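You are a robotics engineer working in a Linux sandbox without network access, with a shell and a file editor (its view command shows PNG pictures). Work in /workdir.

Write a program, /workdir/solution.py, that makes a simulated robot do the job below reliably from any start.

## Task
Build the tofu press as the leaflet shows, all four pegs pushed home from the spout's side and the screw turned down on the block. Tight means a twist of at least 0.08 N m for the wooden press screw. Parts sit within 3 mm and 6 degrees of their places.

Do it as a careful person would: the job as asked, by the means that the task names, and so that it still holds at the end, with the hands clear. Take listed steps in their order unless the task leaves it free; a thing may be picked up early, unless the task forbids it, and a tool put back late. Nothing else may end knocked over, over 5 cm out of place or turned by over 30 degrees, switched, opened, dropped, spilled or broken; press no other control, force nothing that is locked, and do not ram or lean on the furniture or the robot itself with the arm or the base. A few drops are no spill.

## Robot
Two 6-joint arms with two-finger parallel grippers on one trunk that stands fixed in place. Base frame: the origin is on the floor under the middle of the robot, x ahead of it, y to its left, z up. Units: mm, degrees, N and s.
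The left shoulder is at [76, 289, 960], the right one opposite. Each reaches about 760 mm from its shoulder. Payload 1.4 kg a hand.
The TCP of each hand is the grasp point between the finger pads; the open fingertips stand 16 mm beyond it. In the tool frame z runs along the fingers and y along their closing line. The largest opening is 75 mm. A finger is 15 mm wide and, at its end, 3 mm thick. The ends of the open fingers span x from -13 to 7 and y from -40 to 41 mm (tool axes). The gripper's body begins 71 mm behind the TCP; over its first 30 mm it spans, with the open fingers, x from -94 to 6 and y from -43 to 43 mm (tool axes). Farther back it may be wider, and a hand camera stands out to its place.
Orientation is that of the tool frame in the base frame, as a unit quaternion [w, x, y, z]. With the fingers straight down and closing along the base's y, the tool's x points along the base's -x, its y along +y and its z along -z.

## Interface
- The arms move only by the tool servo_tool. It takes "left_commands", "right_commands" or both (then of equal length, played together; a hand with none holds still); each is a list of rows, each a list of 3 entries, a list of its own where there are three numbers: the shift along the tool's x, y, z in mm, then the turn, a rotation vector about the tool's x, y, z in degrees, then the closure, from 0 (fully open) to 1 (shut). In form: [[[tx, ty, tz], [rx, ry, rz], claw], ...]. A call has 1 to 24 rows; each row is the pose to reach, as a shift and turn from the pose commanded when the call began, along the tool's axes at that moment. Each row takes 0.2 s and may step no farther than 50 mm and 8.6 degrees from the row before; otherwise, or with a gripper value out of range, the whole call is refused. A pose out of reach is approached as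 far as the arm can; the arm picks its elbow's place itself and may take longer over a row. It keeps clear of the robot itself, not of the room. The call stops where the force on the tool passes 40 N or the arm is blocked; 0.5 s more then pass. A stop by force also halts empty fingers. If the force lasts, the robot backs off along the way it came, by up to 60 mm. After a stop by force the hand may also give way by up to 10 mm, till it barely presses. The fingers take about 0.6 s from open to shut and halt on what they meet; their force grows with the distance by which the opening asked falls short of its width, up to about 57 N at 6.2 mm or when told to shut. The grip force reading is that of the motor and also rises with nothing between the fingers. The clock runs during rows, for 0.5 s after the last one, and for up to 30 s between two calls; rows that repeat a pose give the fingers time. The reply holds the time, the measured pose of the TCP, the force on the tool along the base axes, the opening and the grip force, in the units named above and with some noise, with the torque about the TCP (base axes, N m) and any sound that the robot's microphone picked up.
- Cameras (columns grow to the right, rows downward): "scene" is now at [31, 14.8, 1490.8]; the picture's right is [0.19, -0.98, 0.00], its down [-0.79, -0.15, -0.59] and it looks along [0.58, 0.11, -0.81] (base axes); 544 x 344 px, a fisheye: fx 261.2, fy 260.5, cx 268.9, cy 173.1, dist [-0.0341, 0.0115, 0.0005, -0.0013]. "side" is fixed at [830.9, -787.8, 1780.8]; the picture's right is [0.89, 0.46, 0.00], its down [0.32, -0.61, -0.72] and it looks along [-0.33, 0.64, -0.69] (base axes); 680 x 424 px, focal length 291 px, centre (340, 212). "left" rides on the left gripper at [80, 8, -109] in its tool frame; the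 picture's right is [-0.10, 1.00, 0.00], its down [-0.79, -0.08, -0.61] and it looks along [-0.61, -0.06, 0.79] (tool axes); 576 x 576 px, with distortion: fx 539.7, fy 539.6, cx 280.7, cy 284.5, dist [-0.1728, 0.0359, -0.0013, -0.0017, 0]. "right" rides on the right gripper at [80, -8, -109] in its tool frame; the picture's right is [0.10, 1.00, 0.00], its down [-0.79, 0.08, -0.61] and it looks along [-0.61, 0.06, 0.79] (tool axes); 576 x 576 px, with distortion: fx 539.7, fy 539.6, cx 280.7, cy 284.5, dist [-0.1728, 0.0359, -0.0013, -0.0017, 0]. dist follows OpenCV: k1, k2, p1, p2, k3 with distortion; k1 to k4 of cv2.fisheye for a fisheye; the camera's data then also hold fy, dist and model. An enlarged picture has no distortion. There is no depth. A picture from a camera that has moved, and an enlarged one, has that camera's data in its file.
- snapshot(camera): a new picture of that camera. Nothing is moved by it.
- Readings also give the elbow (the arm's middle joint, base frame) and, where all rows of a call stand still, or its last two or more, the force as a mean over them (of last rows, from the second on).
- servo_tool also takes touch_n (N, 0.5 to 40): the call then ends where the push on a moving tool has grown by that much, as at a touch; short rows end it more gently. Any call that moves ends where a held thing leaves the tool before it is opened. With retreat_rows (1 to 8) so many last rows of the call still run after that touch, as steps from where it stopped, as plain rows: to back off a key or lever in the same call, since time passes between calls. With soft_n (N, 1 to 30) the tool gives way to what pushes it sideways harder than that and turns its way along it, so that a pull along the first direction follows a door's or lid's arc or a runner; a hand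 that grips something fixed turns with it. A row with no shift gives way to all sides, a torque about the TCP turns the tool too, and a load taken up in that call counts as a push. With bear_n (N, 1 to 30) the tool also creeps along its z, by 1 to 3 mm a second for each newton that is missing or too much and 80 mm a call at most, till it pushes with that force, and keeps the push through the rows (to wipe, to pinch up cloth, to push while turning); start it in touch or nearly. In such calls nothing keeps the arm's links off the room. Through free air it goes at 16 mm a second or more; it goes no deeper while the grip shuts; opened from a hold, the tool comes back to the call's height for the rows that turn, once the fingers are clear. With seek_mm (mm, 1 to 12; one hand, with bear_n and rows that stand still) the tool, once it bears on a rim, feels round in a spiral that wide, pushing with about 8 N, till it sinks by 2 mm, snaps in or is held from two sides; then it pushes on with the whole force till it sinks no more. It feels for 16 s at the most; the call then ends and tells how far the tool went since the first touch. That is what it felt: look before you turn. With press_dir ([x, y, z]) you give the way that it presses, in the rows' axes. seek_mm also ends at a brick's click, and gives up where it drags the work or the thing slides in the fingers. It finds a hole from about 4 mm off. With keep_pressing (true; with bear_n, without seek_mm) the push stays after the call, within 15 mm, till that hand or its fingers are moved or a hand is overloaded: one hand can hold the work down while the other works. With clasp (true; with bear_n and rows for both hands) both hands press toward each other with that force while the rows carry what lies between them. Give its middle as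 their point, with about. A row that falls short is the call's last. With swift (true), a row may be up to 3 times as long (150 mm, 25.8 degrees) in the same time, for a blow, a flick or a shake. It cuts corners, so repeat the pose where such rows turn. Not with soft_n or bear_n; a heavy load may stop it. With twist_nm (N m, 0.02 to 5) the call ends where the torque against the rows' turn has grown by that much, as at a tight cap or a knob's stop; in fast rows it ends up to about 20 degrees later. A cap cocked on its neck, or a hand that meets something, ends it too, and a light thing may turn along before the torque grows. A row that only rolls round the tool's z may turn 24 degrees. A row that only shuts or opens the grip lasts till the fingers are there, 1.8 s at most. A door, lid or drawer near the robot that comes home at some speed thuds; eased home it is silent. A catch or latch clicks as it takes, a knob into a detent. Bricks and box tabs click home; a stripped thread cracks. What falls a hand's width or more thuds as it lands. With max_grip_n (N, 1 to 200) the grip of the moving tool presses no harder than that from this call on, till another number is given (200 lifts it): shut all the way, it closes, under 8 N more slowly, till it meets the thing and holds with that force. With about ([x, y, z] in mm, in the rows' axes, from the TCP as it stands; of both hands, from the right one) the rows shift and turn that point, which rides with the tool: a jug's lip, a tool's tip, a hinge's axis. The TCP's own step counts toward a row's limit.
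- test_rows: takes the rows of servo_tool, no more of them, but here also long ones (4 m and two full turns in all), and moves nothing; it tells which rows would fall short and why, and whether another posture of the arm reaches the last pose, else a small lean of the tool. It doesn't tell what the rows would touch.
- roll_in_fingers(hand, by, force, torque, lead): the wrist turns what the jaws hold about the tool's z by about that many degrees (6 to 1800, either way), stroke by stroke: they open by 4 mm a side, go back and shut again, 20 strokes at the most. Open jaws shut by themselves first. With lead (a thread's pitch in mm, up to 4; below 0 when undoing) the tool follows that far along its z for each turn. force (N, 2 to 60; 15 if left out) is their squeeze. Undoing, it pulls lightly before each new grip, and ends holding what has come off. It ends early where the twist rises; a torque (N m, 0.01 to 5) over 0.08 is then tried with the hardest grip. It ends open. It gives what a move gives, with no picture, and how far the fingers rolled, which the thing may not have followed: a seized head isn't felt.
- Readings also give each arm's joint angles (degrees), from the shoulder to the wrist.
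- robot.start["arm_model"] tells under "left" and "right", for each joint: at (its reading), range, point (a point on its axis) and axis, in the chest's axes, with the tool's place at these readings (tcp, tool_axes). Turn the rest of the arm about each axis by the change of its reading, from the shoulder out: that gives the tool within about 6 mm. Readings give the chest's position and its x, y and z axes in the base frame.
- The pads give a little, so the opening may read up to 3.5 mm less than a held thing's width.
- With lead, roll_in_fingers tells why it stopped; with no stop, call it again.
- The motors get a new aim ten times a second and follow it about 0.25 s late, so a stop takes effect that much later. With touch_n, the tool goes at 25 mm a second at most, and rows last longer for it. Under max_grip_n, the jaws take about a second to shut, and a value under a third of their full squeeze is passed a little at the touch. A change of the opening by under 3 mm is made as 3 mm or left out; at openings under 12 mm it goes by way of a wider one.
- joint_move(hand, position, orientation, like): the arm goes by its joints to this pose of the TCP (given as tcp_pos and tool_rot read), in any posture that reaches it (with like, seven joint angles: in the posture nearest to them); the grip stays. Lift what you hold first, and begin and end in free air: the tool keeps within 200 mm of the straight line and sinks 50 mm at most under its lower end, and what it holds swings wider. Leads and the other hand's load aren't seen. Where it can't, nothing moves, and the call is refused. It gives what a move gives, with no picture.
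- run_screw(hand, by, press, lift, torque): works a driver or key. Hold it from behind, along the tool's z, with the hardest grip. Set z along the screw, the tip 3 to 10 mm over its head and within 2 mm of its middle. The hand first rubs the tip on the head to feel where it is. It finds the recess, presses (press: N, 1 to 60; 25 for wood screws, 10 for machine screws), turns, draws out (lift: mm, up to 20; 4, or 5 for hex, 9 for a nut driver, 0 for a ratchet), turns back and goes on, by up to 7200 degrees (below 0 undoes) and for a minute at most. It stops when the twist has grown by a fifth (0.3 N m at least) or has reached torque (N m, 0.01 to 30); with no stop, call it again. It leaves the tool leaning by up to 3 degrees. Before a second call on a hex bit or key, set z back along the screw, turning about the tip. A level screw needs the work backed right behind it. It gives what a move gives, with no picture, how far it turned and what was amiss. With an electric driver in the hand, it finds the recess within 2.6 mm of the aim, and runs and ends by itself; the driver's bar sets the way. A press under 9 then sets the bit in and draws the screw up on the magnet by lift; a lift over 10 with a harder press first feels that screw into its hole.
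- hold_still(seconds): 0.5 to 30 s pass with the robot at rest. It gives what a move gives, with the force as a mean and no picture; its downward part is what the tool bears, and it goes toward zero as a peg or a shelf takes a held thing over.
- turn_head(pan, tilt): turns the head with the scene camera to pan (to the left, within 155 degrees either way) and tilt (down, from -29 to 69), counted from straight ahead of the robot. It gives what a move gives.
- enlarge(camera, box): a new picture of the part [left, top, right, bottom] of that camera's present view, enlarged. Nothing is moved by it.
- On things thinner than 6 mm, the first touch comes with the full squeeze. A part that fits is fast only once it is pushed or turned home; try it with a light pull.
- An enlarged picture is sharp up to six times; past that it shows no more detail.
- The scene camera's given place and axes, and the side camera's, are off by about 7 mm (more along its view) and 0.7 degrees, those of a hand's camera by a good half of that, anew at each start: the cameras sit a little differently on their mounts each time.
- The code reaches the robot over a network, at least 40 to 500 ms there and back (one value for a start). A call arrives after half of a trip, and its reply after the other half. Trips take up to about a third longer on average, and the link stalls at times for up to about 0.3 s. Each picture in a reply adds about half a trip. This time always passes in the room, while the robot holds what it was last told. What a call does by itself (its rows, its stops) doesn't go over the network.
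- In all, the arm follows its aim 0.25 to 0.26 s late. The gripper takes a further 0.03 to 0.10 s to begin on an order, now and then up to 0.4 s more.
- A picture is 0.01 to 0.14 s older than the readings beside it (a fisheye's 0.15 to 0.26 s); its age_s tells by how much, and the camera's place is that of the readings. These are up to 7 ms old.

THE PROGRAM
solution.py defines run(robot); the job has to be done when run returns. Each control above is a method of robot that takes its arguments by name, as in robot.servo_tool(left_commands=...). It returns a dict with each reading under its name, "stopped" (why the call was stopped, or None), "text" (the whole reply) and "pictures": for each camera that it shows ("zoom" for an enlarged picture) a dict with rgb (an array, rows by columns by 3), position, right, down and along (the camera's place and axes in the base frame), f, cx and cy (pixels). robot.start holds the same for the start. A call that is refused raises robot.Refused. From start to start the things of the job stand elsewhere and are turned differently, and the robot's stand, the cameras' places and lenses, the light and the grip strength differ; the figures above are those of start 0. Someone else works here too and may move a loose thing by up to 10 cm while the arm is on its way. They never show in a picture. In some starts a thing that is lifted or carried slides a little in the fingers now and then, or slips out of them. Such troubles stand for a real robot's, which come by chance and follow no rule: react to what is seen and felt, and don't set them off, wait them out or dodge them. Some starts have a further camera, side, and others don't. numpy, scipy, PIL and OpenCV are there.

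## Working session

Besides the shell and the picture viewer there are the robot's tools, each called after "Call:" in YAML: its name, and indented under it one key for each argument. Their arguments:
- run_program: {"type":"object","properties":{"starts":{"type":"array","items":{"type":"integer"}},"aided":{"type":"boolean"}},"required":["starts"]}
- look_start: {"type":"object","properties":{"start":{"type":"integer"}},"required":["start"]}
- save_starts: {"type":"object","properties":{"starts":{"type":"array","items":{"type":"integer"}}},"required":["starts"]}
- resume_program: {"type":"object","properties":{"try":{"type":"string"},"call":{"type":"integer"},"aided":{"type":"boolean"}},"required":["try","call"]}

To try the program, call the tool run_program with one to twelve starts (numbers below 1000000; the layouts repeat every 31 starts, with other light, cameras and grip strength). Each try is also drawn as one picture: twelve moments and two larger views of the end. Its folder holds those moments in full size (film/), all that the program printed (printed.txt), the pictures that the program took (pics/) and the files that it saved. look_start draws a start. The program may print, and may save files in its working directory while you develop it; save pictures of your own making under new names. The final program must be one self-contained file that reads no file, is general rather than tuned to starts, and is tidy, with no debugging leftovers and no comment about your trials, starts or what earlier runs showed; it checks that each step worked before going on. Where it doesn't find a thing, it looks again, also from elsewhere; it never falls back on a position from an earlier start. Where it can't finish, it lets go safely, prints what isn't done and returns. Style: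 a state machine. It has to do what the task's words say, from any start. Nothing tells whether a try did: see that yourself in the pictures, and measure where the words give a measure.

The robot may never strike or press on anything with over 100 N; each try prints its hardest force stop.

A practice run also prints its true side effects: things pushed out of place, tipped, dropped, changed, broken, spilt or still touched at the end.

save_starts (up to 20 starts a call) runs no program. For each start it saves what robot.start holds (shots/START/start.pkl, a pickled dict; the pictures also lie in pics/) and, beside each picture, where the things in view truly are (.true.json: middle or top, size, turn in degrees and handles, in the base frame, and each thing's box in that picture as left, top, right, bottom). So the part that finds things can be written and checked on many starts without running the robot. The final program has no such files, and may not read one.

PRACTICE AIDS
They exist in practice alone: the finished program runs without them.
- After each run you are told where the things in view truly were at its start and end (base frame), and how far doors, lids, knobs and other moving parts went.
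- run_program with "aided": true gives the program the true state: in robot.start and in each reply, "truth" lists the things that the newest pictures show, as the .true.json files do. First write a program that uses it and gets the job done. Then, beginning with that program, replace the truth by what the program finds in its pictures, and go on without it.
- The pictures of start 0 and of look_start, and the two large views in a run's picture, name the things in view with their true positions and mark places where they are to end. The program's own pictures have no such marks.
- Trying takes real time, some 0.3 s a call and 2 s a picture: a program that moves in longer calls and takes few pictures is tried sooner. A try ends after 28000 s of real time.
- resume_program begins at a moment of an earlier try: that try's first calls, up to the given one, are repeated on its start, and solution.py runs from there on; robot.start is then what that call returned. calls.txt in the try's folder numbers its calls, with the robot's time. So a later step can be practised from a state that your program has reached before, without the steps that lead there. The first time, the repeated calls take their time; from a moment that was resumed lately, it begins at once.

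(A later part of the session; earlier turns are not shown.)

View /workdir/pics/m.png

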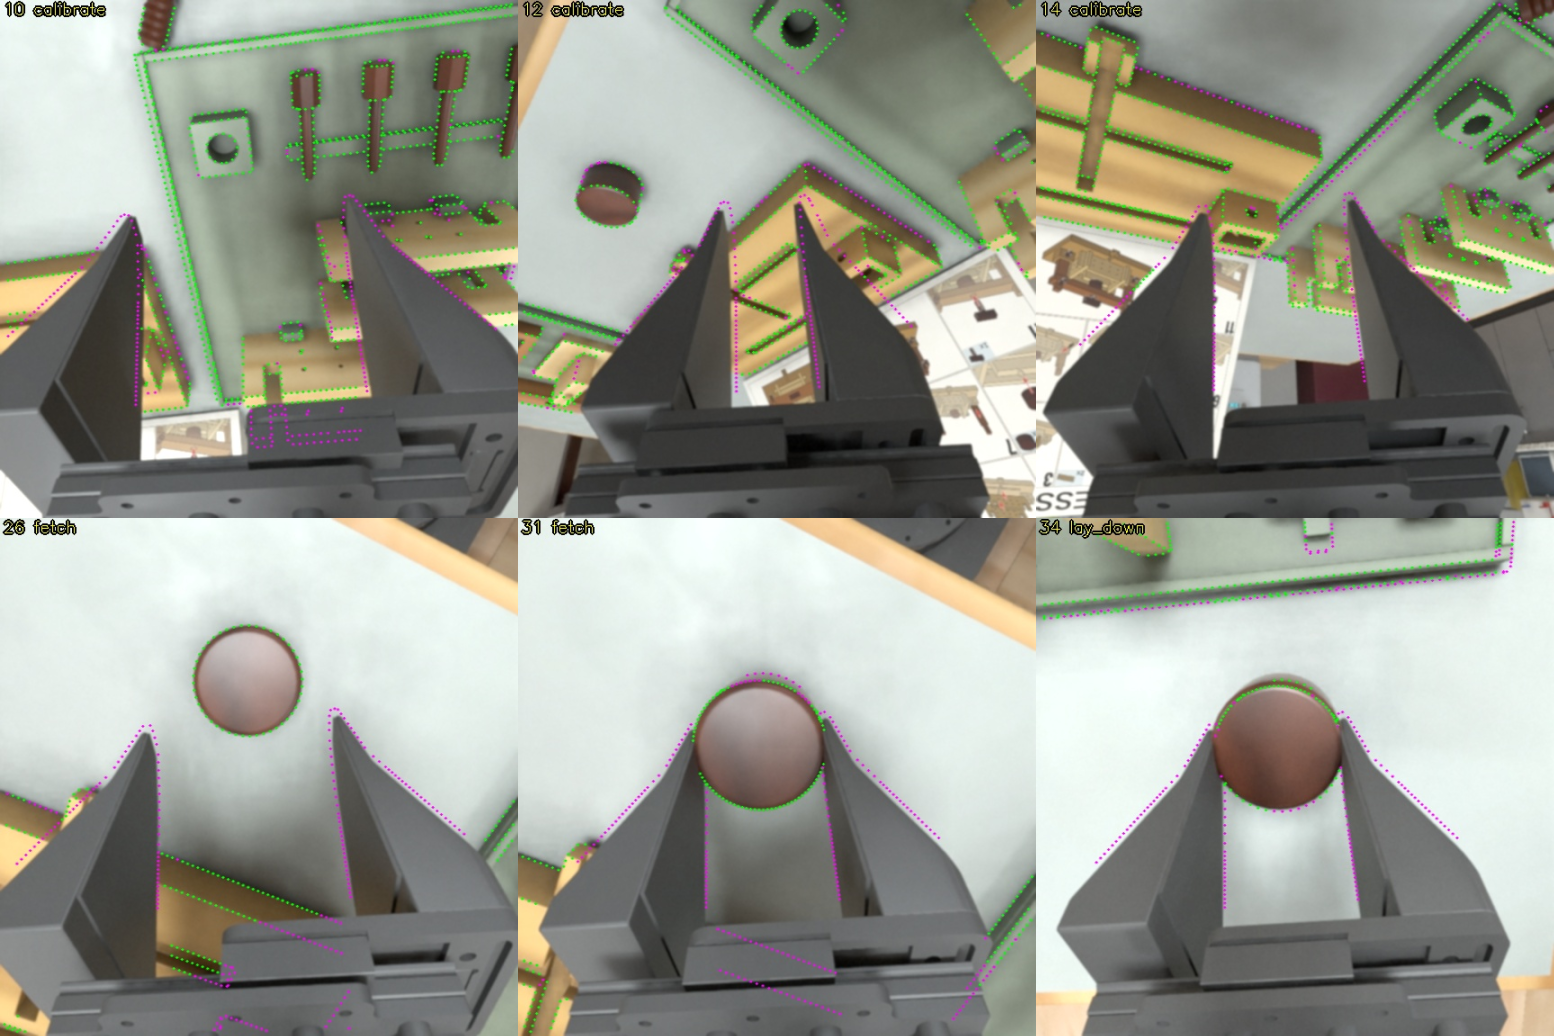

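```bash
cd /workdir && ls && wc -l src/*.py
```

```text
a1.py
a2.py
a3.py
a4.py
a5.py
a6.py
a7.py
a8.py
bp.py
build.sh
c1.py
dbg.py
dev.sh
devprog.py
ed.py
fake.py
fing.pkl
ft.sh
fv.py
kin0.py
lg.py
mkw.py
mont.py
mounts.pkl
o1.txt
o2.txt
ov.py
p1.py
pics
pk2png.py
prog.py
runs
s1.py
s2.py
shots
smoke.py
solution.py
src
start0
t1.py
t2.py
t3.py
t4.py
t5.py
t6.py
v1.py
v2.py
v3.py
worlds
xl.py
   233 src/10_geometry.py
   168 src/20_parts.py
   351 src/30_belief.py
   260 src/40_arm.py
   173 src/50_survey.py
   197 src/55_world.py
   310 src/60_plan.py
   250 src/70_skills.py
   139 src/80_machine.py
    22 src/e1.py
    48 src/e2.py
    68 src/e3.py
    36 src/e4.py
    38 src/e5.py
    39 src/e6.py
    25 src/x_base.py
   123 src/x_dev.py
    31 src/x_kin.py
    12 src/x_log.py
    21 src/x_y.py
  2544 total
```

```bash
cd /workdir && cat src/10_geometry.py src/20_parts.py
```

```text
import collections
import functools
import itertools

import cv2
import numpy as np
from scipy.spatial.transform import Rotation

cv2.setNumThreads(1)
EYE = np.eye(3)
EX, EY, EZ = EYE


# ---------------------------------------------------------------- rigid motions

def vec(*values):
    return np.array(values, float)


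def unit(v):
    return v / np.maximum(np.linalg.norm(v, axis=-1, keepdims=True), 1e-9)


def turn(v):
    """Rotation matrix of a rotation vector in degrees."""
    return cv2.Rodrigues(np.radians(np.asarray(v, float)))[0]


def turn_of(R):
    """Rotation vector, in degrees, of a rotation matrix."""
    return np.degrees(Rotation.from_matrix(R[..., :3, :3]).as_rotvec())


def frame(p=(0, 0, 0), R=EYE):
    T = np.eye(4)
    T[:3, :3], T[:3, 3] = R, p
    return T


def inverse(T):
    return frame(-T[:3, :3].T @ T[:3, 3], T[:3, :3].T)


def carry(T, points):
    return points @ T[:3, :3].T + T[:3, 3]


def shifted(T, v):
    return frame(T[:3, 3] + v, T[:3, :3])


def turned(T, v, pivot=None):
    pivot = T[:3, 3] if pivot is None else pivot
    R = turn(v)
    return frame(pivot + R @ (T[:3, 3] - pivot), R @ T[:3, :3])


def gap(a, b):
    """Shift and turn that lead from pose a to pose b."""
    return b[:3, 3] - a[:3, 3], turn_of(b[:3, :3] @ a[:3, :3].T)


def between(a, b, share):
    shift, rot = gap(a, b)
    return shifted(turned(a, rot * share), shift * share)


def skew(v):
    return np.array([[0, -v[2], v[1]], [v[2], 0, -v[0]], [-v[1], v[0], 0.0]])


def heading(v):
    return np.degrees(np.arctan2(v[1], v[0]))


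def length(v):
    return float(np.linalg.norm(v))


# ---------------------------------------------------------------- shapes

def box(x, y, z):
    """Corners of a box; a single number stands for a span about zero."""
    return np.array([(-s, s) if np.isscalar(s) else sorted(s) for s in (x, y, z)], float).T


class Shape:
    """Boxes less cut-out boxes, with round rods and the rims of drilled holes.

    A rod is (axis, start point, length, radius at the start, radius at the end);
    a rim is (axis, centre, radius, sign of the face's normal).
    """
    STEP = 1.5

    def __init__(self, tint, add=(), cut=(), rods=(), rims=(), rounding=0.0):
        self.tint, self.rods, self.rounding = tint, rods, rounding
        self.boxes = np.zeros((0, 2, 3))
        rows = self._carve(np.array(add), np.array(cut).reshape(-1, 2, 3)) if add else []
        for axis, centre, radius, sign in rims:
            rows.append(self._circle(axis, centre, radius, sign, -1))
        self.hull = list(self.boxes)
        for axis, start, size, r0, r1 in rods:
            end = start + EYE[axis] * size
            for point, radius, sign in ((start, r0, -1), (end, r1, 1)):
                if not any(a == axis and length(s + EYE[a] * n * (sign < 0) - point) < 0.1
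                           and abs((q1 if sign < 0 else q0) - radius) < 0.1 for a, s, n, q0, q1 in rods):
                    rows.append(self._circle(axis, point, radius, sign, 1))
            side = (1 - EYE[axis]) * max(r0, r1)
            self.hull.append(np.array([start - side, end + side]))
        self.hull = np.array(self.hull)
        self.lo, self.hi = self.hull[:, 0].min(0), self.hull[:, 1].max(0)
        self.corners = np.array(list(itertools.product(*zip(self.lo, self.hi))))
        self.edges = np.vstack(rows)

    @staticmethod
    def _rows(points, tangent, first, second, convex):
        """Edge samples: point, tangent, both faces' normals, convexity, running number."""
        rows = np.zeros((len(points), 14))
        rows[:, 0:3], rows[:, 3:6], rows[:, 6:9], rows[:, 9:12] = points, tangent, first, second
        rows[:, 12], rows[:, 13] = convex, np.arange(len(points))
        return rows

    def _circle(self, axis, centre, radius, sign, outward):
        angle = np.linspace(0, 2 * np.pi, int(2 * np.pi * radius / self.STEP), endpoint=False)[:, None]
        radial = np.cos(angle) * EYE[(axis + 1) % 3] + np.sin(angle) * EYE[(axis + 2) % 3]
        return self._rows(centre + radius * radial, np.cross(EYE[axis], radial), sign * EYE[axis], outward * radial, 1)

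    def _carve(self, add, cut):
        grid = [np.unique(np.concatenate([add[:, :, a].ravel(), cut[:, :, a].ravel()])) for a in range(3)]
        middles = np.stack(np.meshgrid(*[(g[1:] + g[:-1]) / 2 for g in grid], indexing="ij"), -1)[..., None, :]
        full = (((middles > add[:, 0]) & (middles < add[:, 1])).all(-1).any(-1)
                & ~((middles > cut[:, 0]) & (middles < cut[:, 1])).all(-1).any(-1))
        todo, boxes = full.copy(), []
        while todo.any():
            lo = np.argwhere(todo)[0]
            hi = lo + 1
            for a in (1, 0, 2):
                for end, step in ((hi, 1), (lo, -1)):
                    while 0 <= end[a] + step <= full.shape[a]:
                        end[a] += step
                        if not full[tuple(map(slice, lo, hi))].all():
                            end[a] -= step
                            break
            todo[tuple(map(slice, lo, hi))] = False
            boxes.append([[grid[a][end[a]] for a in range(3)] for end in (lo, hi)])
        self.boxes = np.array(boxes)
        rows, padded = [], np.pad(full, 1)
        for a in range(3):
            b, c = (a + 1) % 3, (a + 2) % 3
            cells = padded.transpose(a, b, c)[1:-1]
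            for j, k in itertools.product(range(len(grid[b])), range(len(grid[c]))):
                around = cells[:, j:j + 2, k:k + 2].reshape(-1, 4)
                for code, run in itertools.groupby(range(len(around)), lambda i: tuple(around[i])):
                    run = list(run)
                    if sum(code) not in (1, 3):
                        continue
                    convex = sum(code) == 1
                    odd, sign = code.index(convex), -1 if convex else 1
                    along = np.arange(grid[a][run[0]] + 1 + self.rounding,
                                      grid[a][run[-1] + 1] - 0.99 - self.rounding, self.STEP)
                    points = along[:, None] * EYE[a] + grid[b][j] * EYE[b] + grid[c][k] * EYE[c]
                    rows.append(self._rows(points, EYE[a], sign * (odd // 2 * 2 - 1) * EYE[b],
                                           sign * (odd % 2 * 2 - 1) * EYE[c], convex))
        return rows

    def outline(self, eye):
        """Edge samples that face an eye given in the shape's frame; column 12 then marks outline edges."""
        rows = self.edges
        sight = unit(eye - rows[:, :3])
        first, second = (sight * rows[:, 6:9]).sum(1), (sight * rows[:, 9:12]).sum(1)
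        convex = rows[:, 12] > 0
        crease = np.minimum(first, second) > 0.06
        keep = np.where(convex, np.maximum(first, second) > 0.06, crease)
        if self.rounding:
            keep &= ~crease
        rows = rows[keep]
        rows[:, 12] = ~crease[keep]
        parts = [rows]
        for axis, start, size, r0, r1 in self.rods:
            away = (eye - start) * (1 - EYE[axis])
            if length(away) < 1.5 * max(r0, r1):
                continue
            share = np.arange(0.75, size, self.STEP)[:, None] / size
            cosine = (r0 + r1) / 2 / length(away)
            for sign in (-1, 1):
                normal = unit(away) * cosine + sign * np.sqrt(1 - cosine ** 2) * np.cross(EYE[axis], unit(away))
                points = start + share * size * EYE[axis] + (r0 + share * (r1 - r0)) * normal
                parts.append(self._rows(points, unit(size * EYE[axis] + (r1 - r0) * normal), normal, normal, 1))
        return np.vstack(parts)

    def hides(self, eye, points):
        """Which of the points this shape hides from the eye, all in the shape's frame."""
        rays = (points - eye).astype(np.float32)
        rays[np.abs(rays) < 1e-6] = 1e-6
        hidden = np.zeros(len(points), bool)
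        near = np.flatnonzero(pierced(np.array([[self.lo, self.hi]]) - eye, rays))
        rays = rays[near]
        if len(self.boxes):
            hidden[near] = pierced(self.boxes - eye, rays)
        for axis, start, size, r0, r1 in self.rods:
            flat, offset = rays * (1 - EYE[axis]), (eye - start) * (1 - EYE[axis])
            a, b = (flat * flat).sum(1), flat @ offset
            root = b * b - a * (offset @ offset - (min(r0, r1) - 0.2) ** 2)
            spread = np.sqrt(np.maximum(root, 0))
            ends = (start[axis] + vec(0, size)[:, None] - eye[axis]) / rays[:, axis]
            enter, leave = np.maximum((-b - spread) / a, ends.min(0)), np.minimum((-b + spread) / a, ends.max(0))
            hidden[near] |= (root > 0) & (enter < leave) & (enter < 1) & (leave > 0)
        return hidden

    def distance(self, points):
        """Distance of points from the shape's solid, below zero inside."""
        best = np.full(len(points), np.inf)
        for lo, hi in self.boxes:
            best = np.minimum(best, outside(np.maximum(lo - points, points - hi)))
        for axis, start, size, r0, r1 in self.rods:
            offset = points - start
            radial = np.linalg.norm(offset * (1 - EYE[axis]), axis=1) - max(r0, r1)
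            best = np.minimum(best, outside(np.c_[radial, np.maximum(-offset[:, axis], offset[:, axis] - size)]))
        return best


def outside(excess):
    return np.sqrt((np.maximum(excess, 0) ** 2).sum(1)) + np.minimum(excess.max(1), 0)


def pierced(boxes, rays):
    """Which rays from the origin meet one of the boxes before their end."""
    enter, leave = np.float32(0), np.float32(1)
    for a in range(3):
        slope = 1 / rays[:, a, None]
        t0, t1 = slope * boxes[:, 0, a].astype(np.float32), slope * boxes[:, 1, a].astype(np.float32)
        enter, leave = np.maximum(enter, np.minimum(t0, t1)), np.minimum(leave, np.maximum(t0, t1))
    return (enter < leave).any(1)


# ---------------------------------------------------------------- the kit
# Each part's frame has z up as it sits in the finished press, x away from the spout
# and y along the base. A peg's x runs from its head to its tip.

BOTH = (-1, 1)
GROOVE_X, SLOT_Y, SOCKET_Y = 46.0, 71.0, 125.0
BASE_WEIGHT = 7.5

BASE = Shape(
    "honey",
    add=[box(85, 155, (0, 26)), box((-108, -85), 13, (6, 19))]
    + [box(20.7, (s * 100.3, s * 149.7), (26, 59)) for s in BOTH],
    cut=[box((s * 39.3, s * 52.7), 95.7, (18, 26)) for s in BOTH]
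    + [box(10.7, (s * 107.3, s * 142.7), (18, 59)) for s in BOTH] + [box((-108, 30), 6, (12, 26))],
    rims=[(0, vec(-20.7, s * SOCKET_Y, 43), 4.6, -1) for s in BOTH])
LONG_BOARD = Shape(
    "pale", add=[box(6, 95, (0, 68))], cut=[box(6, (s * 64.3, s * 77.7), (37, 68)) for s in BOTH],
    rims=[(0, vec(6 * s, y, z), 1.7, s) for s in BOTH for y in (-45, -15, 15, 45) for z in (26.3, 46.3)])
END_BOARD = Shape(
    "pale", add=[box(70, 6, (0, 60))], cut=[box((s * 39.3, s * 52.7), 6, (0, 30)) for s in BOTH],
    rims=[(1, vec(x, 6 * s, z), 1.7, s) for s in BOTH for x in (-20, 0, 20) for z in (18.2, 38.2)])
GRATE = Shape("brown", add=[box(39, 64, (0, 16))], cut=[box((s * 7, s * 27), 50, (0, 16)) for s in BOTH])
LID = Shape("pale", add=[box(39, 64, (0, 12)), box(10, 45, (12, 50))],
            rods=[(2, vec(0, 0, 50), 6, 5, 5), (2, vec(0, 0, 56), 3, 5, 3.5)])
BLOCK = Shape("red", rods=[(2, vec(0, 0, 0), 26, 22.6, 22.6)])
UPRIGHT = Shape("brown", add=[box(10, 17, (0, 109)), box(10, 11, (109, 158))],
                rims=[(0, vec(10 * s, 0, z), 4.7, s) for s in BOTH for z in (25, 136)])
BEAM = Shape("brown", add=[box(21, 150, (0, 22))], cut=[box(10.7, (s * 113.3, s * 136.7), (0, 22)) for s in BOTH],
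             rims=[(2, vec(0, 0, 11 + 11 * s), 9.4, s) for s in BOTH])
PEG = Shape("red", rods=[(0, vec(0.5, 0, 0), 19.5, 8.6, 8.6), (0, vec(20, 0, 0), 44, 4.1, 4.1),
                         (0, vec(64, 0, 0), 6, 4.1, 2.7)])
SCREW = Shape("red", add=[box(8.5, 28.5, (44, 64))], rounding=2.0,
              rods=[(2, vec(0, 0, 0), 4, 6, 8), (2, vec(0, 0, 4), 40, 8, 8)])

TRAY = ([box(165, 132.5, (0, 7))] + [box((s * 160.5, s * 165), 132.5, (7, 10)) for s in BOTH]
        + [box(165, (s * 128, s * 132.5), (7, 10)) for s in BOTH])
RACKS = [(x, 42.3 + s * 25) for x in (-30, 25) for s in BOTH] + [(x, s * 50 - 3) for x in (80, 135) for s in BOTH]
LEFT_TRAY = Shape(
    "green", add=TRAY + [box((-125, -89), (-105.5, -69.5), (7, 26.3)), box((-98, -88), (-45, 119), (7, 11.1))]
    + [box((x + s * 7.7, x + s * 15), (y - 9, y + 9), (7, 21)) for x, y in RACKS for s in BOTH],
    rims=[(2, vec(-107, -87.4, 26.3), 9.8, 1)])
RIGHT_TRAY = Shape("green", add=TRAY)


def leaflet_room(wings):
    """The room that the leaflet may take up behind the base's first place; beside the base it begins farther back."""
    return Shape("paper", add=[box((front + 0.2 * z, 320), half, (z, z + 50))
                               for z in range(0, 300, 50) for front, half in ((108, 170), (max(wings, 108), 240))])


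class Finger(Shape):
    """A wedge whose pad is the plane y = 0 and which thickens toward one side."""
    PROFILE = np.array([(-52, -92, 24.0), (-42, -69, 20.3), (-31, -49, 15.8), (-10, -27, 7.5), (3, -16, 5.2), (16, -5, 2.6)])
    OUTLINE = np.array([(6.95, 22.87, -48.05), (6.9, 15.34, -29.98), (6.78, 7.61, -11.28), (6.52, 4.52, 6.94),
                        (6.84, 2.6, 16.09), (6.19, 0.03, 15.93), (-4.15, 0.01, 15.92), (-16.35, 0.05, 2.72),
                        (-26.76, 0.72, -8.88), (-43.4, 1.86, -27.2)])

    def __init__(self, side):
        z, back, thick = self.PROFILE.T
        levels = np.linspace(z[0], z[-1], 13)
        add = [box((np.interp(a, z, back), 7), (0, side * np.interp(a, z, thick)), (a, b))
               for a, b in zip(levels, levels[1:])]
        super().__init__("finger", add + [box((-94, 9), (0, side * 25), (-71, z[0]))])
        line, rows = self.OUTLINE * (1, side, 1), []
        for a, b in zip(line, line[1:]):
            share = np.arange(0.75, length(b - a), self.STEP)[:, None] / length(b - a)
            outward = unit(np.cross(b - a, a - vec(80, 0, -109))) * side
            rows.append(self._rows(a + share * (b - a), unit(b - a), outward, outward, 1))
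        self.edges = np.vstack(rows)

    def outline(self, eye):
        return self.edges.copy()


FINGERS = [Finger(side) for side in BOTH]
PALM = Shape("finger", add=[box((-94, 11), 60, (-110, -60))])
CUFF = Shape("finger", rods=[(2, vec(-44, 0, -250), 160, 34, 34)], add=[box((50, 105), 30, (-140, -90))])
LIMB = Shape("finger", rods=[(2, vec(0, 0, -35), 330, 42, 42)])


@functools.lru_cache(64)
def hand_balls(width):
    """Balls (centre and radius, in the tool's frame) that stand for a hand with this opening."""
    z, back, thick = Finger.PROFILE.T
    balls = []
    for level in (14.7, 10, 5, 0, -6, -13, -21, -30, -40):
        rear, radius = np.interp(level, z, back), np.interp(level, z, thick) / 2
        for x in np.linspace(rear + radius, 7 - radius, int((7 - rear) / (5 + radius)) + 2):
            balls += [(x, s * (width / 2 + radius), level, radius) for s in BOTH]
    balls += [(x, s * (width / 2 + 11), -60, 15) for x in (-84, -62, -42, -22, -2) for s in BOTH]
    balls += [(x, y, -84, 18) for x in (-82, -56, -30, -5) for y in (-32, 0, 32)]
    balls += [(-44, 0, level, 40) for level in (-115, -150, -185, -220)]
    return np.array(balls + [(20, 0, -115, 26), (50, 0, -120, 28), (86, -12, -118, 30), (86, 12, -118, 30)])


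class Kind:
    """A shape with its weight, the axes that may be up when it rests, its symmetry and the places to grip it.

    A pinch is (point, closing axis, width); the hand may come to it from any side that the part leaves free.
    """

    def __init__(self, name, shape, ups=(EZ,), spin=(2, 1), weight=0.0, pinches=(), depths=(0, 6, 11), yaws=range(0, 360, 10)):
        self.name, self.shape, self.weight, self.pinches, self.depths = name, shape, weight, pinches, depths
        self.centre = (shape.lo + shape.hi) / 2
        axis, count = spin
        self.turns = np.array([turned(np.eye(4), EYE[axis] * 360 * k / count, self.centre) for k in range(count)])
        self.attitudes = []
        for up, yaw in itertools.product(ups, yaws):
            R = turn(yaw * EZ) @ turn(90 * np.cross(up, EZ) + 180 * EX * (up[2] < 0))
            twins = (R @ self.turns[:, :3, :3])[:, None]
            if not self.attitudes or np.abs(twins - self.attitudes).max((2, 3)).min() > 0.14 * (count > 2) + 1e-3:
                self.attitudes.append(R)
        self.balls = self._fill(shape)
        self.probes = shape.corners if count < 3 else self.centre + (shape.corners[[0, -1]] - self.centre) * EYE[axis]

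    @staticmethod
    def _fill(shape):
        """Balls that stand for the part: large ones inside it, and points along its edges."""
        grid = np.stack(np.meshgrid(*[np.linspace(a + 4, b - 4, int((b - a) / 9) + 2) for a, b in zip(shape.lo, shape.hi)]), -1)
        inner = np.c_[grid.reshape(-1, 3), -shape.distance(grid.reshape(-1, 3))]
        inner, rim = inner[inner[:, 3] > 3], shape.edges[shape.edges[:, 13] % 7 == 0, :3]
        return np.vstack([inner[::len(inner) // 60 + 1], np.c_[rim, np.zeros(len(rim))]])

    def resting(self, R, spot):
        """The pose in which the part rests in this attitude with its middle over a spot."""
        low = ((self.shape.corners - self.centre) @ R[2]).min()
        return frame(spot - low * EZ - R @ self.centre, R)

    def steady(self, R):
        """Whether the part may be left in this attitude."""
        return self.name in ("long board", "end board", "upright", "beam") and R[2, 2] > -0.5 or R[2] @ self.attitudes[0][2] > 0.9

    def grips(self):
        """Tool poses in the part's frame, with the width and the drawback of each."""
        poses, widths, costs = [], [], []
        for point, axis, width in self.pinches:
            balls = hand_balls(width + 7)
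            for sign, angle, depth in itertools.product(BOTH, range(0, 360, 10), self.depths):
                along = turn(EYE[axis] * angle)[:, (axis + 1) % 3]
                T = frame(point - depth * along, np.c_[np.cross(sign * EYE[axis], along), sign * EYE[axis], along])
                if all((self.shape.distance(carry(T, balls[:, :3] - back * EZ)) - balls[:, 3]).min() > 1 for back in (0, 12, 25)):
                    poses.append(T)
                    widths.append(width)
                    costs.append(0.12 * depth + 0.015 * length(point - self.centre) + 5 * (width > 60))
        return np.array(poses), np.array(widths), np.array(costs)


SQUARE = range(-24, 25, 3)
KINDS = [
    Kind("left tray", LEFT_TRAY, yaws=SQUARE),
    Kind("right tray", RIGHT_TRAY, yaws=SQUARE),
    Kind("base", BASE, pinches=[(vec(-99, 0, 12.5), 1, 26)], yaws=SQUARE),
    Kind("beam", BEAM, (EZ, EX), (2, 2), 1.7, [(vec(0, y, 12), 0, 42) for y in (0, 25)] + [(vec(0, 25, 11), 2, 22)]),
    Kind("grate", GRATE, (EZ,), (2, 2), 0.8, [(vec(0, y, 8), 0, 14) for y in (0, 14)] + [(vec(0, 57, 8), 1, 14)]),
    Kind("upright", UPRIGHT, (EX, EY, EZ), (2, 2), 0.6,
         [(vec(0, 0, z), 1, 34) for z in (60, 85)] + [(vec(0, 0, z), 0, 20) for z in (65, 95)]),
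    Kind("lid", LID, (EZ,), (2, 2), 1.2, [(vec(0, y, 36), 0, 20) for y in (0, 20)]),
    Kind("long board", LONG_BOARD, (EZ, EX, -EZ), (2, 2), 0.9,
         [(vec(0, 86.35, 55), 1, 17.3), (vec(0, 0, 52), 0, 12), (vec(0, 35, 52), 0, 12), (vec(0, 0, 34), 2, 68)]),
    Kind("end board", END_BOARD, (EZ, EY, -EZ), (2, 2), 0.55,
         [(vec(x, 0, 46), 1, 12) for x in (0, 18)] + [(vec(61.35, 0, 12), 0, 17.3), (vec(0, 0, 30), 2, 60)]),
    Kind("screw", SCREW, (EX, EZ, -EZ), (2, 2), 0.2, [(vec(0, 0, 54), 1, 57), (vec(0, 0, 54), 0, 17)]),
    Kind("block", BLOCK, (EZ,), (2, 18), 0.3, [(vec(0, 0, 14), 0, 45.2)]),
    Kind("peg", PEG, (EZ, EX), (0, 24), 0.05, [(vec(11, 0, 0), 1, 16)], (11, 13.5))]
KIND = {kind.name: kind for kind in KINDS}
```

```bash
cd /workdir && cat src/30_belief.py
```

```text
# ---------------------------------------------------------------- what is known, and how well

class Node:
    """A frame with six uncertain numbers: a shift (mm) and a turn (degrees) in its parent's axes."""

    def __init__(self, belief, name, pose, parent=None, shape=None):
        self.belief, self.name, self.pose, self.parent, self.shape = belief, name, pose, parent, shape
        self.slot = belief.add(self)

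    def world(self):
        return self.pose if self.parent is None else self.parent.world() @ self.pose

    def chain(self):
        return [self] + ([] if self.parent is None else self.parent.chain())

    def twist(self, origin):
        """Motion about an origin (mm, radians, world axes) for each of the node's six numbers."""
        axes = EYE if self.parent is None else self.parent.world()[:3, :3]
        spin = np.radians(1) * axes
        return np.block([[axes, skew(self.world()[:3, 3] - origin) @ spin], [0 * EYE, spin]])

    def nudge(self, step):
        self.pose = shifted(turned(self.pose, step[3:]), step[:3])

    @property
    def state(self):
        return self.pose

    @state.setter
    def state(self, pose):
        self.pose = pose

    def fade(self, share, doubt):
        """Forget part of what is known of a frame that strays about its parent by this much."""
        cov = self.belief.cov
        self.pose = between(np.eye(4), self.pose, share)
        cov[self.slot] *= share
        cov[:, self.slot] *= share
        self.loosen(np.sqrt(1 - share ** 2) * doubt)

    def put(self, pose, doubt, parent=None, pivot=None):
        """Start anew from a world pose, with these standard deviations."""
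        self.parent = parent
        self.pose = pose if parent is None else inverse(parent.world()) @ pose
        self.belief.cov[self.slot], self.belief.cov[:, self.slot] = 0, 0
        self.loosen(doubt, pivot)

    def loosen(self, doubt, pivot=None):
        """Add doubt; its turns are about the frame's origin, or about a point given in the parent's frame."""
        modes = np.diag(np.array(doubt, float))
        if pivot is not None:
            modes[:3, 3:] = np.radians(skew(pivot - self.pose[:3, 3])) @ modes[3:, 3:]
        self.belief.cov[np.ix_(self.slot, self.slot)] += modes @ modes.T


class Fixture(Node):
    """A body whose pose on its parent is not in doubt."""

    def __init__(self, shape, parent, pose=np.eye(4)):
        self.shape, self.parent, self.pose = shape, parent, pose

    def chain(self):
        return self.parent.chain()


class Belief:
    """One Kalman filter over the poses of the arms, the cameras and the parts."""

    def __init__(self):
        self.nodes, self.cov = [], np.zeros((0, 0))

    def add(self, node):
        self.nodes.append(node)
        self.cov = np.pad(self.cov, (0, 6))
        slot = np.arange(len(self.cov) - 6, len(self.cov))
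        self.cov[slot, slot] = 1e-6
        return slot

    def save(self):
        return [node.state for node in self.nodes], self.cov.copy()

    def restore(self, saved):
        for node, state in zip(self.nodes, saved[0]):
            node.state = state
        self.cov = saved[1].copy()

    def nudge(self, step):
        for node in self.nodes:
            if step[node.slot].any():
                node.nudge(step[node.slot])

    def relative(self, node, other, origin):
        """How a node moves against another, about an origin, for each number of the state."""
        rows = np.zeros((6, len(self.cov)))
        for sign, end in ((1, node), (-1, other)):
            for link in ([] if end is None else end.chain()):
                rows[:, link.slot] += sign * link.twist(origin)
        return rows

    def doubt(self, node, other, point):
        """Standard deviations (mm along the world's axes) of a point of one node against another."""
        rows = self.relative(node, other, point)[:3]
        return np.sqrt(np.diag(rows @ self.cov @ rows.T))

    def gain(self, information):
        """Covariance after measurements with this information matrix."""
        cov = np.linalg.solve(np.eye(len(self.cov)) + self.cov @ information, self.cov)
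        return (cov + cov.T) / 2


# ---------------------------------------------------------------- pictures

def camera_pose(data):
    axes = np.c_[data["right"], data["down"], data["along"]]
    return frame(data["position"], Rotation.from_matrix(axes).as_matrix())


def sample(image, x, y):
    shape = x.shape
    x, y = (a.astype(np.float32).reshape(shape[0], -1) for a in (x, y))
    values = cv2.remap(image, x, y, cv2.INTER_LINEAR, borderMode=cv2.BORDER_REPLICATE)
    return values.reshape(shape + image.shape[2:])


class Picture:
    """An undistorted picture, with maps of its wooden colour and of its edges."""
    COARSE = 3

    def __init__(self, data, eye):
        self.eye, self.f, self.centre = eye, data["f"], vec(data["cx"], data["cy"]) - 0.5
        self.rgb = cv2.GaussianBlur(data["rgb"].astype(np.float32), (0, 0), 0.8)
        self.size = vec(*self.rgb.shape[1::-1])
        red, green, blue = cv2.split(cv2.GaussianBlur(self.rgb, (0, 0), 1.0))
        self.warmth = (red - 0.5 * green - 0.5 * blue) / (red + green + blue + 20)
        self.wood = np.clip((self.warmth - 0.015) / 0.04, 0, 1)
        self.noise = float(np.median(np.linalg.norm(self.rgb[2::6, ::6] - self.rgb[:-2:6, ::6], axis=2)))
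        self.maps = None

    def project(self, points):
        eye = self.eye.world()
        local = (points - eye[:3, 3]) @ eye[:3, :3]
        depth = np.maximum(local[..., 2:], 1.0)
        return self.centre + self.f * local[..., :2] / depth, depth[..., 0]

    def holds(self, pixels, margin=4):
        return ((pixels > margin) & (pixels < self.size - 1 - margin)).all(-1)

    def oriented(self):
        """Shrunk maps: edge strength for eight directions, then the wooden colour."""
        if self.maps is None:
            scale = 1 / self.COARSE
            small = cv2.resize(self.rgb, None, fx=scale, fy=scale, interpolation=cv2.INTER_AREA)
            gx, gy = cv2.Sobel(small, -1, 1, 0, scale=0.25), cv2.Sobel(small, -1, 0, 1, scale=0.25)
            xx, xy, yy = (gx * gx).sum(2), (gx * gy).sum(2), (gy * gy).sum(2)
            norm = xx + yy + (0.16 * small.mean(2)) ** 2 + (2 * self.noise) ** 2 + 4
            maps = []
            for angle in np.arange(8) * np.pi / 4:
                aligned = np.maximum(np.float32(np.cos(angle)) * (xx - yy) + np.float32(2 * np.sin(angle)) * xy, 0)
                strength = (aligned / norm) ** 2
                maps.append(cv2.GaussianBlur(strength, (0, 0), 0.7) - 0.7 * cv2.blur(strength, (11, 11)))
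            maps.append(cv2.resize(self.wood, small.shape[1::-1], interpolation=cv2.INTER_AREA))
            self.maps = np.array(maps, np.float32)
        return self.maps

    def edges_near(self, marks, reach):
        """Offsets along each mark's normal at which the picture has edges, and how likely each is the mark's."""
        steps = np.arange(-reach - 2, reach + 3.0)
        x, y = (marks.pixel[:, k, None] + marks.normal[:, k, None] * steps for k in (0, 1))
        dx, dy = -2 * marks.normal[:, 1:], 2 * marks.normal[:, :1]
        profile = (sample(self.rgb, x, y) + sample(self.rgb, x + dx, y + dy) + sample(self.rgb, x - dx, y - dy)) / 3
        rise = profile[:, 2:] - profile[:, :-2]
        slope = np.sqrt(np.einsum("ijk,ijk->ij", rise, rise))
        before, here, after = slope[:, :-2], slope[:, 1:-1], slope[:, 2:]
        peak = (here > before) & (here >= after)
        offsets = steps[2:-2] + 0.5 * (before - after) / np.minimum(before - 2 * here + after, -1e-3) * peak
        weight = peak * here ** 2 / (here ** 2 + (0.06 * profile[:, 2:-2, 1]) ** 2 + (1.8 * self.noise) ** 2 + 1)
        wood = sample(self.wood, x, y)
        match = np.where(marks.wooden[:, None], wood, 1 - wood)
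        light = profile.sum(2)
        darker = np.clip((0.8 * light[:, 4:] - light[:, :-4]) / (0.2 * light[:, 4:] + 1), 0, 1)
        weight *= 0.1 + 0.9 * np.where(marks.dark[:, None], darker, match[:, :-4])
        weight *= np.where(marks.outline[:, None], 1, 0.1 + 0.9 * match[:, 4:])
        weight *= self.holds(np.stack([x[:, 2:-2], y[:, 2:-2]], -1), 2)
        best = np.argsort(-weight, axis=1)[:, :4]
        return np.take_along_axis(offsets, best, 1), np.take_along_axis(weight, best, 1)


class Marks:
    """Points on the model's edges that a picture should show."""
    SPACING = 7.0

    def __init__(self, picture, bodies, covers, margin=4):
        self.picture, self.bodies = picture, bodies
        self.origin = picture.eye.world()[:3, 3]
        poses = {body: body.world() for body in [*bodies, *covers]}
        poses = {body: T for body, T in poses.items() if self._in_view(carry(T, body.shape.corners), margin)}
        blocks = [np.zeros((0, 12))]
        for index, body in enumerate(bodies):
            if body in poses:
                blocks.append(self._of_body(index, body, poses[body], margin))
        rows = np.vstack(blocks)
        lifted = rows[:, 0:3] + 0.25 * rows[:, 6:9]
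        for body, T in poses.items():
            back = inverse(T)
            hidden = body.shape.hides(carry(back, self.origin), carry(back, lifted))
            if body.shape.tint == "finger" and body in bodies:
                hidden &= rows[:, 11] != bodies.index(body)
            rows, lifted = rows[~hidden], lifted[~hidden]
        self.point, self.outline, self.wooden = rows[:, 0:3], rows[:, 9] > 0, rows[:, 10] > 0
        self.owner = rows[:, 11].astype(int)
        self.dark = np.array([body.shape.tint == "finger" for body in bodies], bool)[self.owner]
        self.pixel, self.depth = picture.project(self.point)
        along = unit(picture.project(self.point + 0.1 * rows[:, 3:6])[0] - self.pixel)
        self.normal = np.c_[-along[:, 1], along[:, 0]]
        outward = picture.project(self.point + 0.1 * rows[:, 6:9])[0] - self.pixel
        self.normal *= np.where((outward * self.normal).sum(1) < 0, -1, 1)[:, None]

    def _in_view(self, corners, margin):
        pixels, depth = self.picture.project(corners)
        return depth.max() > 20 and (pixels.max(0) > margin).all() and (pixels.min(0) < self.picture.size - margin).all()

    def _of_body(self, index, body, T, margin):
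        rows = body.shape.outline(carry(inverse(T), self.origin))
        points, tangents = carry(T, rows[:, 0:3]), rows[:, 3:6] @ T[:3, :3].T
        pixels, depth = self.picture.project(points)
        pitch = np.linalg.norm(self.picture.project(points + Shape.STEP * tangents)[0] - pixels, axis=1)
        stride = np.maximum(np.round(self.SPACING / np.maximum(pitch, 0.1)), 1)
        keep = (rows[:, 13] % stride == stride // 2) & (depth > 30) & self.picture.holds(pixels, margin)
        outward = (rows[:, 6:9] + rows[:, 9:12]) @ T[:3, :3].T
        wooden = body.shape.tint not in ("green", "finger")
        return np.c_[points, tangents, outward, rows[:, 12], np.tile([wooden, index], (len(rows), 1))][keep]

    def response(self, belief, direction, chosen=slice(None)):
        """Pixels that each mark moves along a direction for each number of the state."""
        picture, point, owner = self.picture, self.point[chosen], self.owner[chosen]
        slant = (direction * (self.pixel[chosen] - picture.centre)).sum(1) / picture.f
        gradient = np.c_[direction, -slant] @ picture.eye.world()[:3, :3].T * (picture.f / self.depth[chosen, None])
        local = np.c_[gradient, np.cross(point - self.origin, gradient)]
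        rows = np.zeros((len(point), len(belief.cov)))
        for index in np.unique(owner):
            own = owner == index
            rows[own] = local[own] @ belief.relative(self.bodies[index], picture.eye, self.origin)
        return rows


class Fit:
    """Fits the belief to the edges in one picture."""
    PIXEL = 2.5

    def __init__(self, belief, picture, bodies, covers=()):
        self.belief, self.picture, self.bodies, self.covers = belief, picture, list(bodies), covers
        self.moved = np.zeros(len(belief.cov))
        self.after = belief.cov
        self.score, self.count, self.spread = {}, {}, 0.0

    def _solve(self, rows, weight, residual):
        """The further step of the state that weighs these residuals against what was known before."""
        used = np.flatnonzero(np.abs(rows).sum(0) > 1e-9)
        rows, cov = rows[:, used], self.belief.cov
        information = rows.T @ (rows * weight[:, None])
        mixing = np.linalg.inv(np.eye(len(used)) + information @ cov[np.ix_(used, used)])
        spread = cov[:, used] @ mixing
        self.after = cov - spread @ information @ cov[used]
        return spread @ (rows.T @ (weight * residual) + information @ self.moved[used]) - self.moved

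    def _apply(self, step):
        self.belief.nudge(step)
        self.moved += step

    def jump(self, rng):
        """Start from a random state that the belief allows."""
        values, axes = np.linalg.eigh(self.belief.cov)
        self._apply(axes @ (np.sqrt(np.maximum(values, 0)) * rng.normal(size=len(values))))

    def search(self, group, least=5.0):
        """Slide and roll a group's marks over the picture, as far as they are in doubt, to where they fit best."""
        marks = Marks(self.picture, self.bodies, self.covers, margin=-10)
        chosen = np.flatnonzero(np.isin(marks.owner, [self.bodies.index(body) for body in group]))
        if len(chosen) < 12:
            return
        chosen = chosen[::len(chosen) // 260 + 1]
        pixel, normal = marks.pixel[chosen], marks.normal[chosen]
        arm = pixel - pixel.mean(0)
        radius = np.sqrt((arm ** 2).sum(1).mean())
        swirl = np.c_[-arm[:, 1], arm[:, 0]] / radius
        across, down = (marks.response(self.belief, np.tile(e, (len(chosen), 1)), chosen) for e in np.eye(2))
        modes = np.array([across.mean(0), down.mean(0), (swirl[:, 0] @ across + swirl[:, 1] @ down) / len(chosen)])
        cov = modes @ self.after @ modes.T + np.diag([least ** 2, least ** 2, 1.0])
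        self.spread = max(self.spread, np.sqrt(cov.diagonal().max()))
        cell, maps = self.picture.COARSE, self.picture.oriented()
        span = np.minimum(np.ceil(2.8 * np.sqrt(np.diag(cov)[:2]) / cell), 40).astype(int)
        pad = span.max() + 30
        maps = np.pad(maps, ((0, 0), (pad, pad), (pad, pad)))
        maps[8, :pad], maps[8, -pad:], maps[8, :, :pad], maps[8, :, -pad:] = 0.6, 0.6, 0.6, 0.6
        windows = np.lib.stride_tricks.sliding_window_view(maps, (2 * span[1] + 1, 2 * span[0] + 1), (1, 2))
        shifts = np.stack(np.meshgrid(*[np.arange(-s, s + 1.0) * cell for s in span]), -1)
        layer = np.round(np.arctan2(normal[:, 1], normal[:, 0]) * 8 / np.pi).astype(int) % 8
        sign = np.where(marks.wooden[chosen], 1, -1).astype(np.float32)
        turns = min(int(2.5 * np.sqrt(cov[2, 2]) / 4), 7)
        best = (-np.inf, None)
        for roll in np.arange(-turns, turns + 1) * 4.0:
            spot = pixel + roll * swirl
            on, inside = ((np.round((p + 0.5) / cell - 0.5).astype(int) + pad - span) for p in (spot, spot - 4 * normal))
            score = windows[layer, on[:, 1], on[:, 0]].mean(0)
            score += 0.3 * np.tensordot(sign, windows[8, inside[:, 1], inside[:, 0]], 1) / len(sign)
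            offset = np.dstack([shifts, np.full(score.shape, roll)])
            score -= 0.006 * np.einsum("ijk,kl,ijl->ij", offset, np.linalg.inv(cov), offset)
            if score.max() > best[0]:
                best = (score.max(), offset.reshape(-1, 3)[score.argmax()])
        self._hold(modes, best[1])

    def _hold(self, modes, offset):
        cov = self.after
        gain = cov @ modes.T @ np.linalg.inv(modes @ cov @ modes.T + np.diag([1.0, 1.0, 4.0]))
        self._apply(gain @ offset)
        self.after = cov - gain @ modes @ cov

    def refine(self, widths):
        """Pull the marks onto the edges near them, with ever narrower windows (pixels)."""
        for width in widths:
            marks = Marks(self.picture, self.bodies, self.covers)
            if len(marks.point) < 6:
                self.after, self.score, self.count = self.belief.cov, {}, {}
                return
            offsets, likely = self.picture.edges_near(marks, int(2.5 * width + 1))
            rows = marks.response(self.belief, marks.normal)
            step = np.zeros(len(self.moved))
            for narrow in (1.0, 0.8, 0.65):
                share = likely * np.exp(-0.5 * ((offsets - (rows @ step)[:, None]) / (width * narrow)) ** 2)
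                total = share.sum(1)
                residual = (share * offsets).sum(1) / (total + 1e-9)
                step = self._solve(rows, total / (total + 0.15) / self.PIXEL ** 2, residual)
            self._apply(step)
        near = (likely * np.exp(-0.5 * ((offsets - (rows @ step)[:, None]) / 1.3) ** 2)).max(1)
        for index, body in enumerate(self.bodies):
            self.count[body] = int((marks.owner == index).sum())
            self.score[body] = float(near[marks.owner == index].mean()) if self.count[body] else 0.0

    def total(self):
        count = sum(self.count.values())
        return sum(self.score[body] * self.count[body] for body in self.count) / max(count, 1)

    def merit(self, singles):
        """The total, in which some bodies count as much as all the others."""
        scores = [self.score[body] for body in singles if self.count.get(body, 0) >= 10]
        return (self.total() + min(scores + [self.total()])) / 2

    def keep(self):
        self.belief.cov = (self.after + self.after.T) / 2
```

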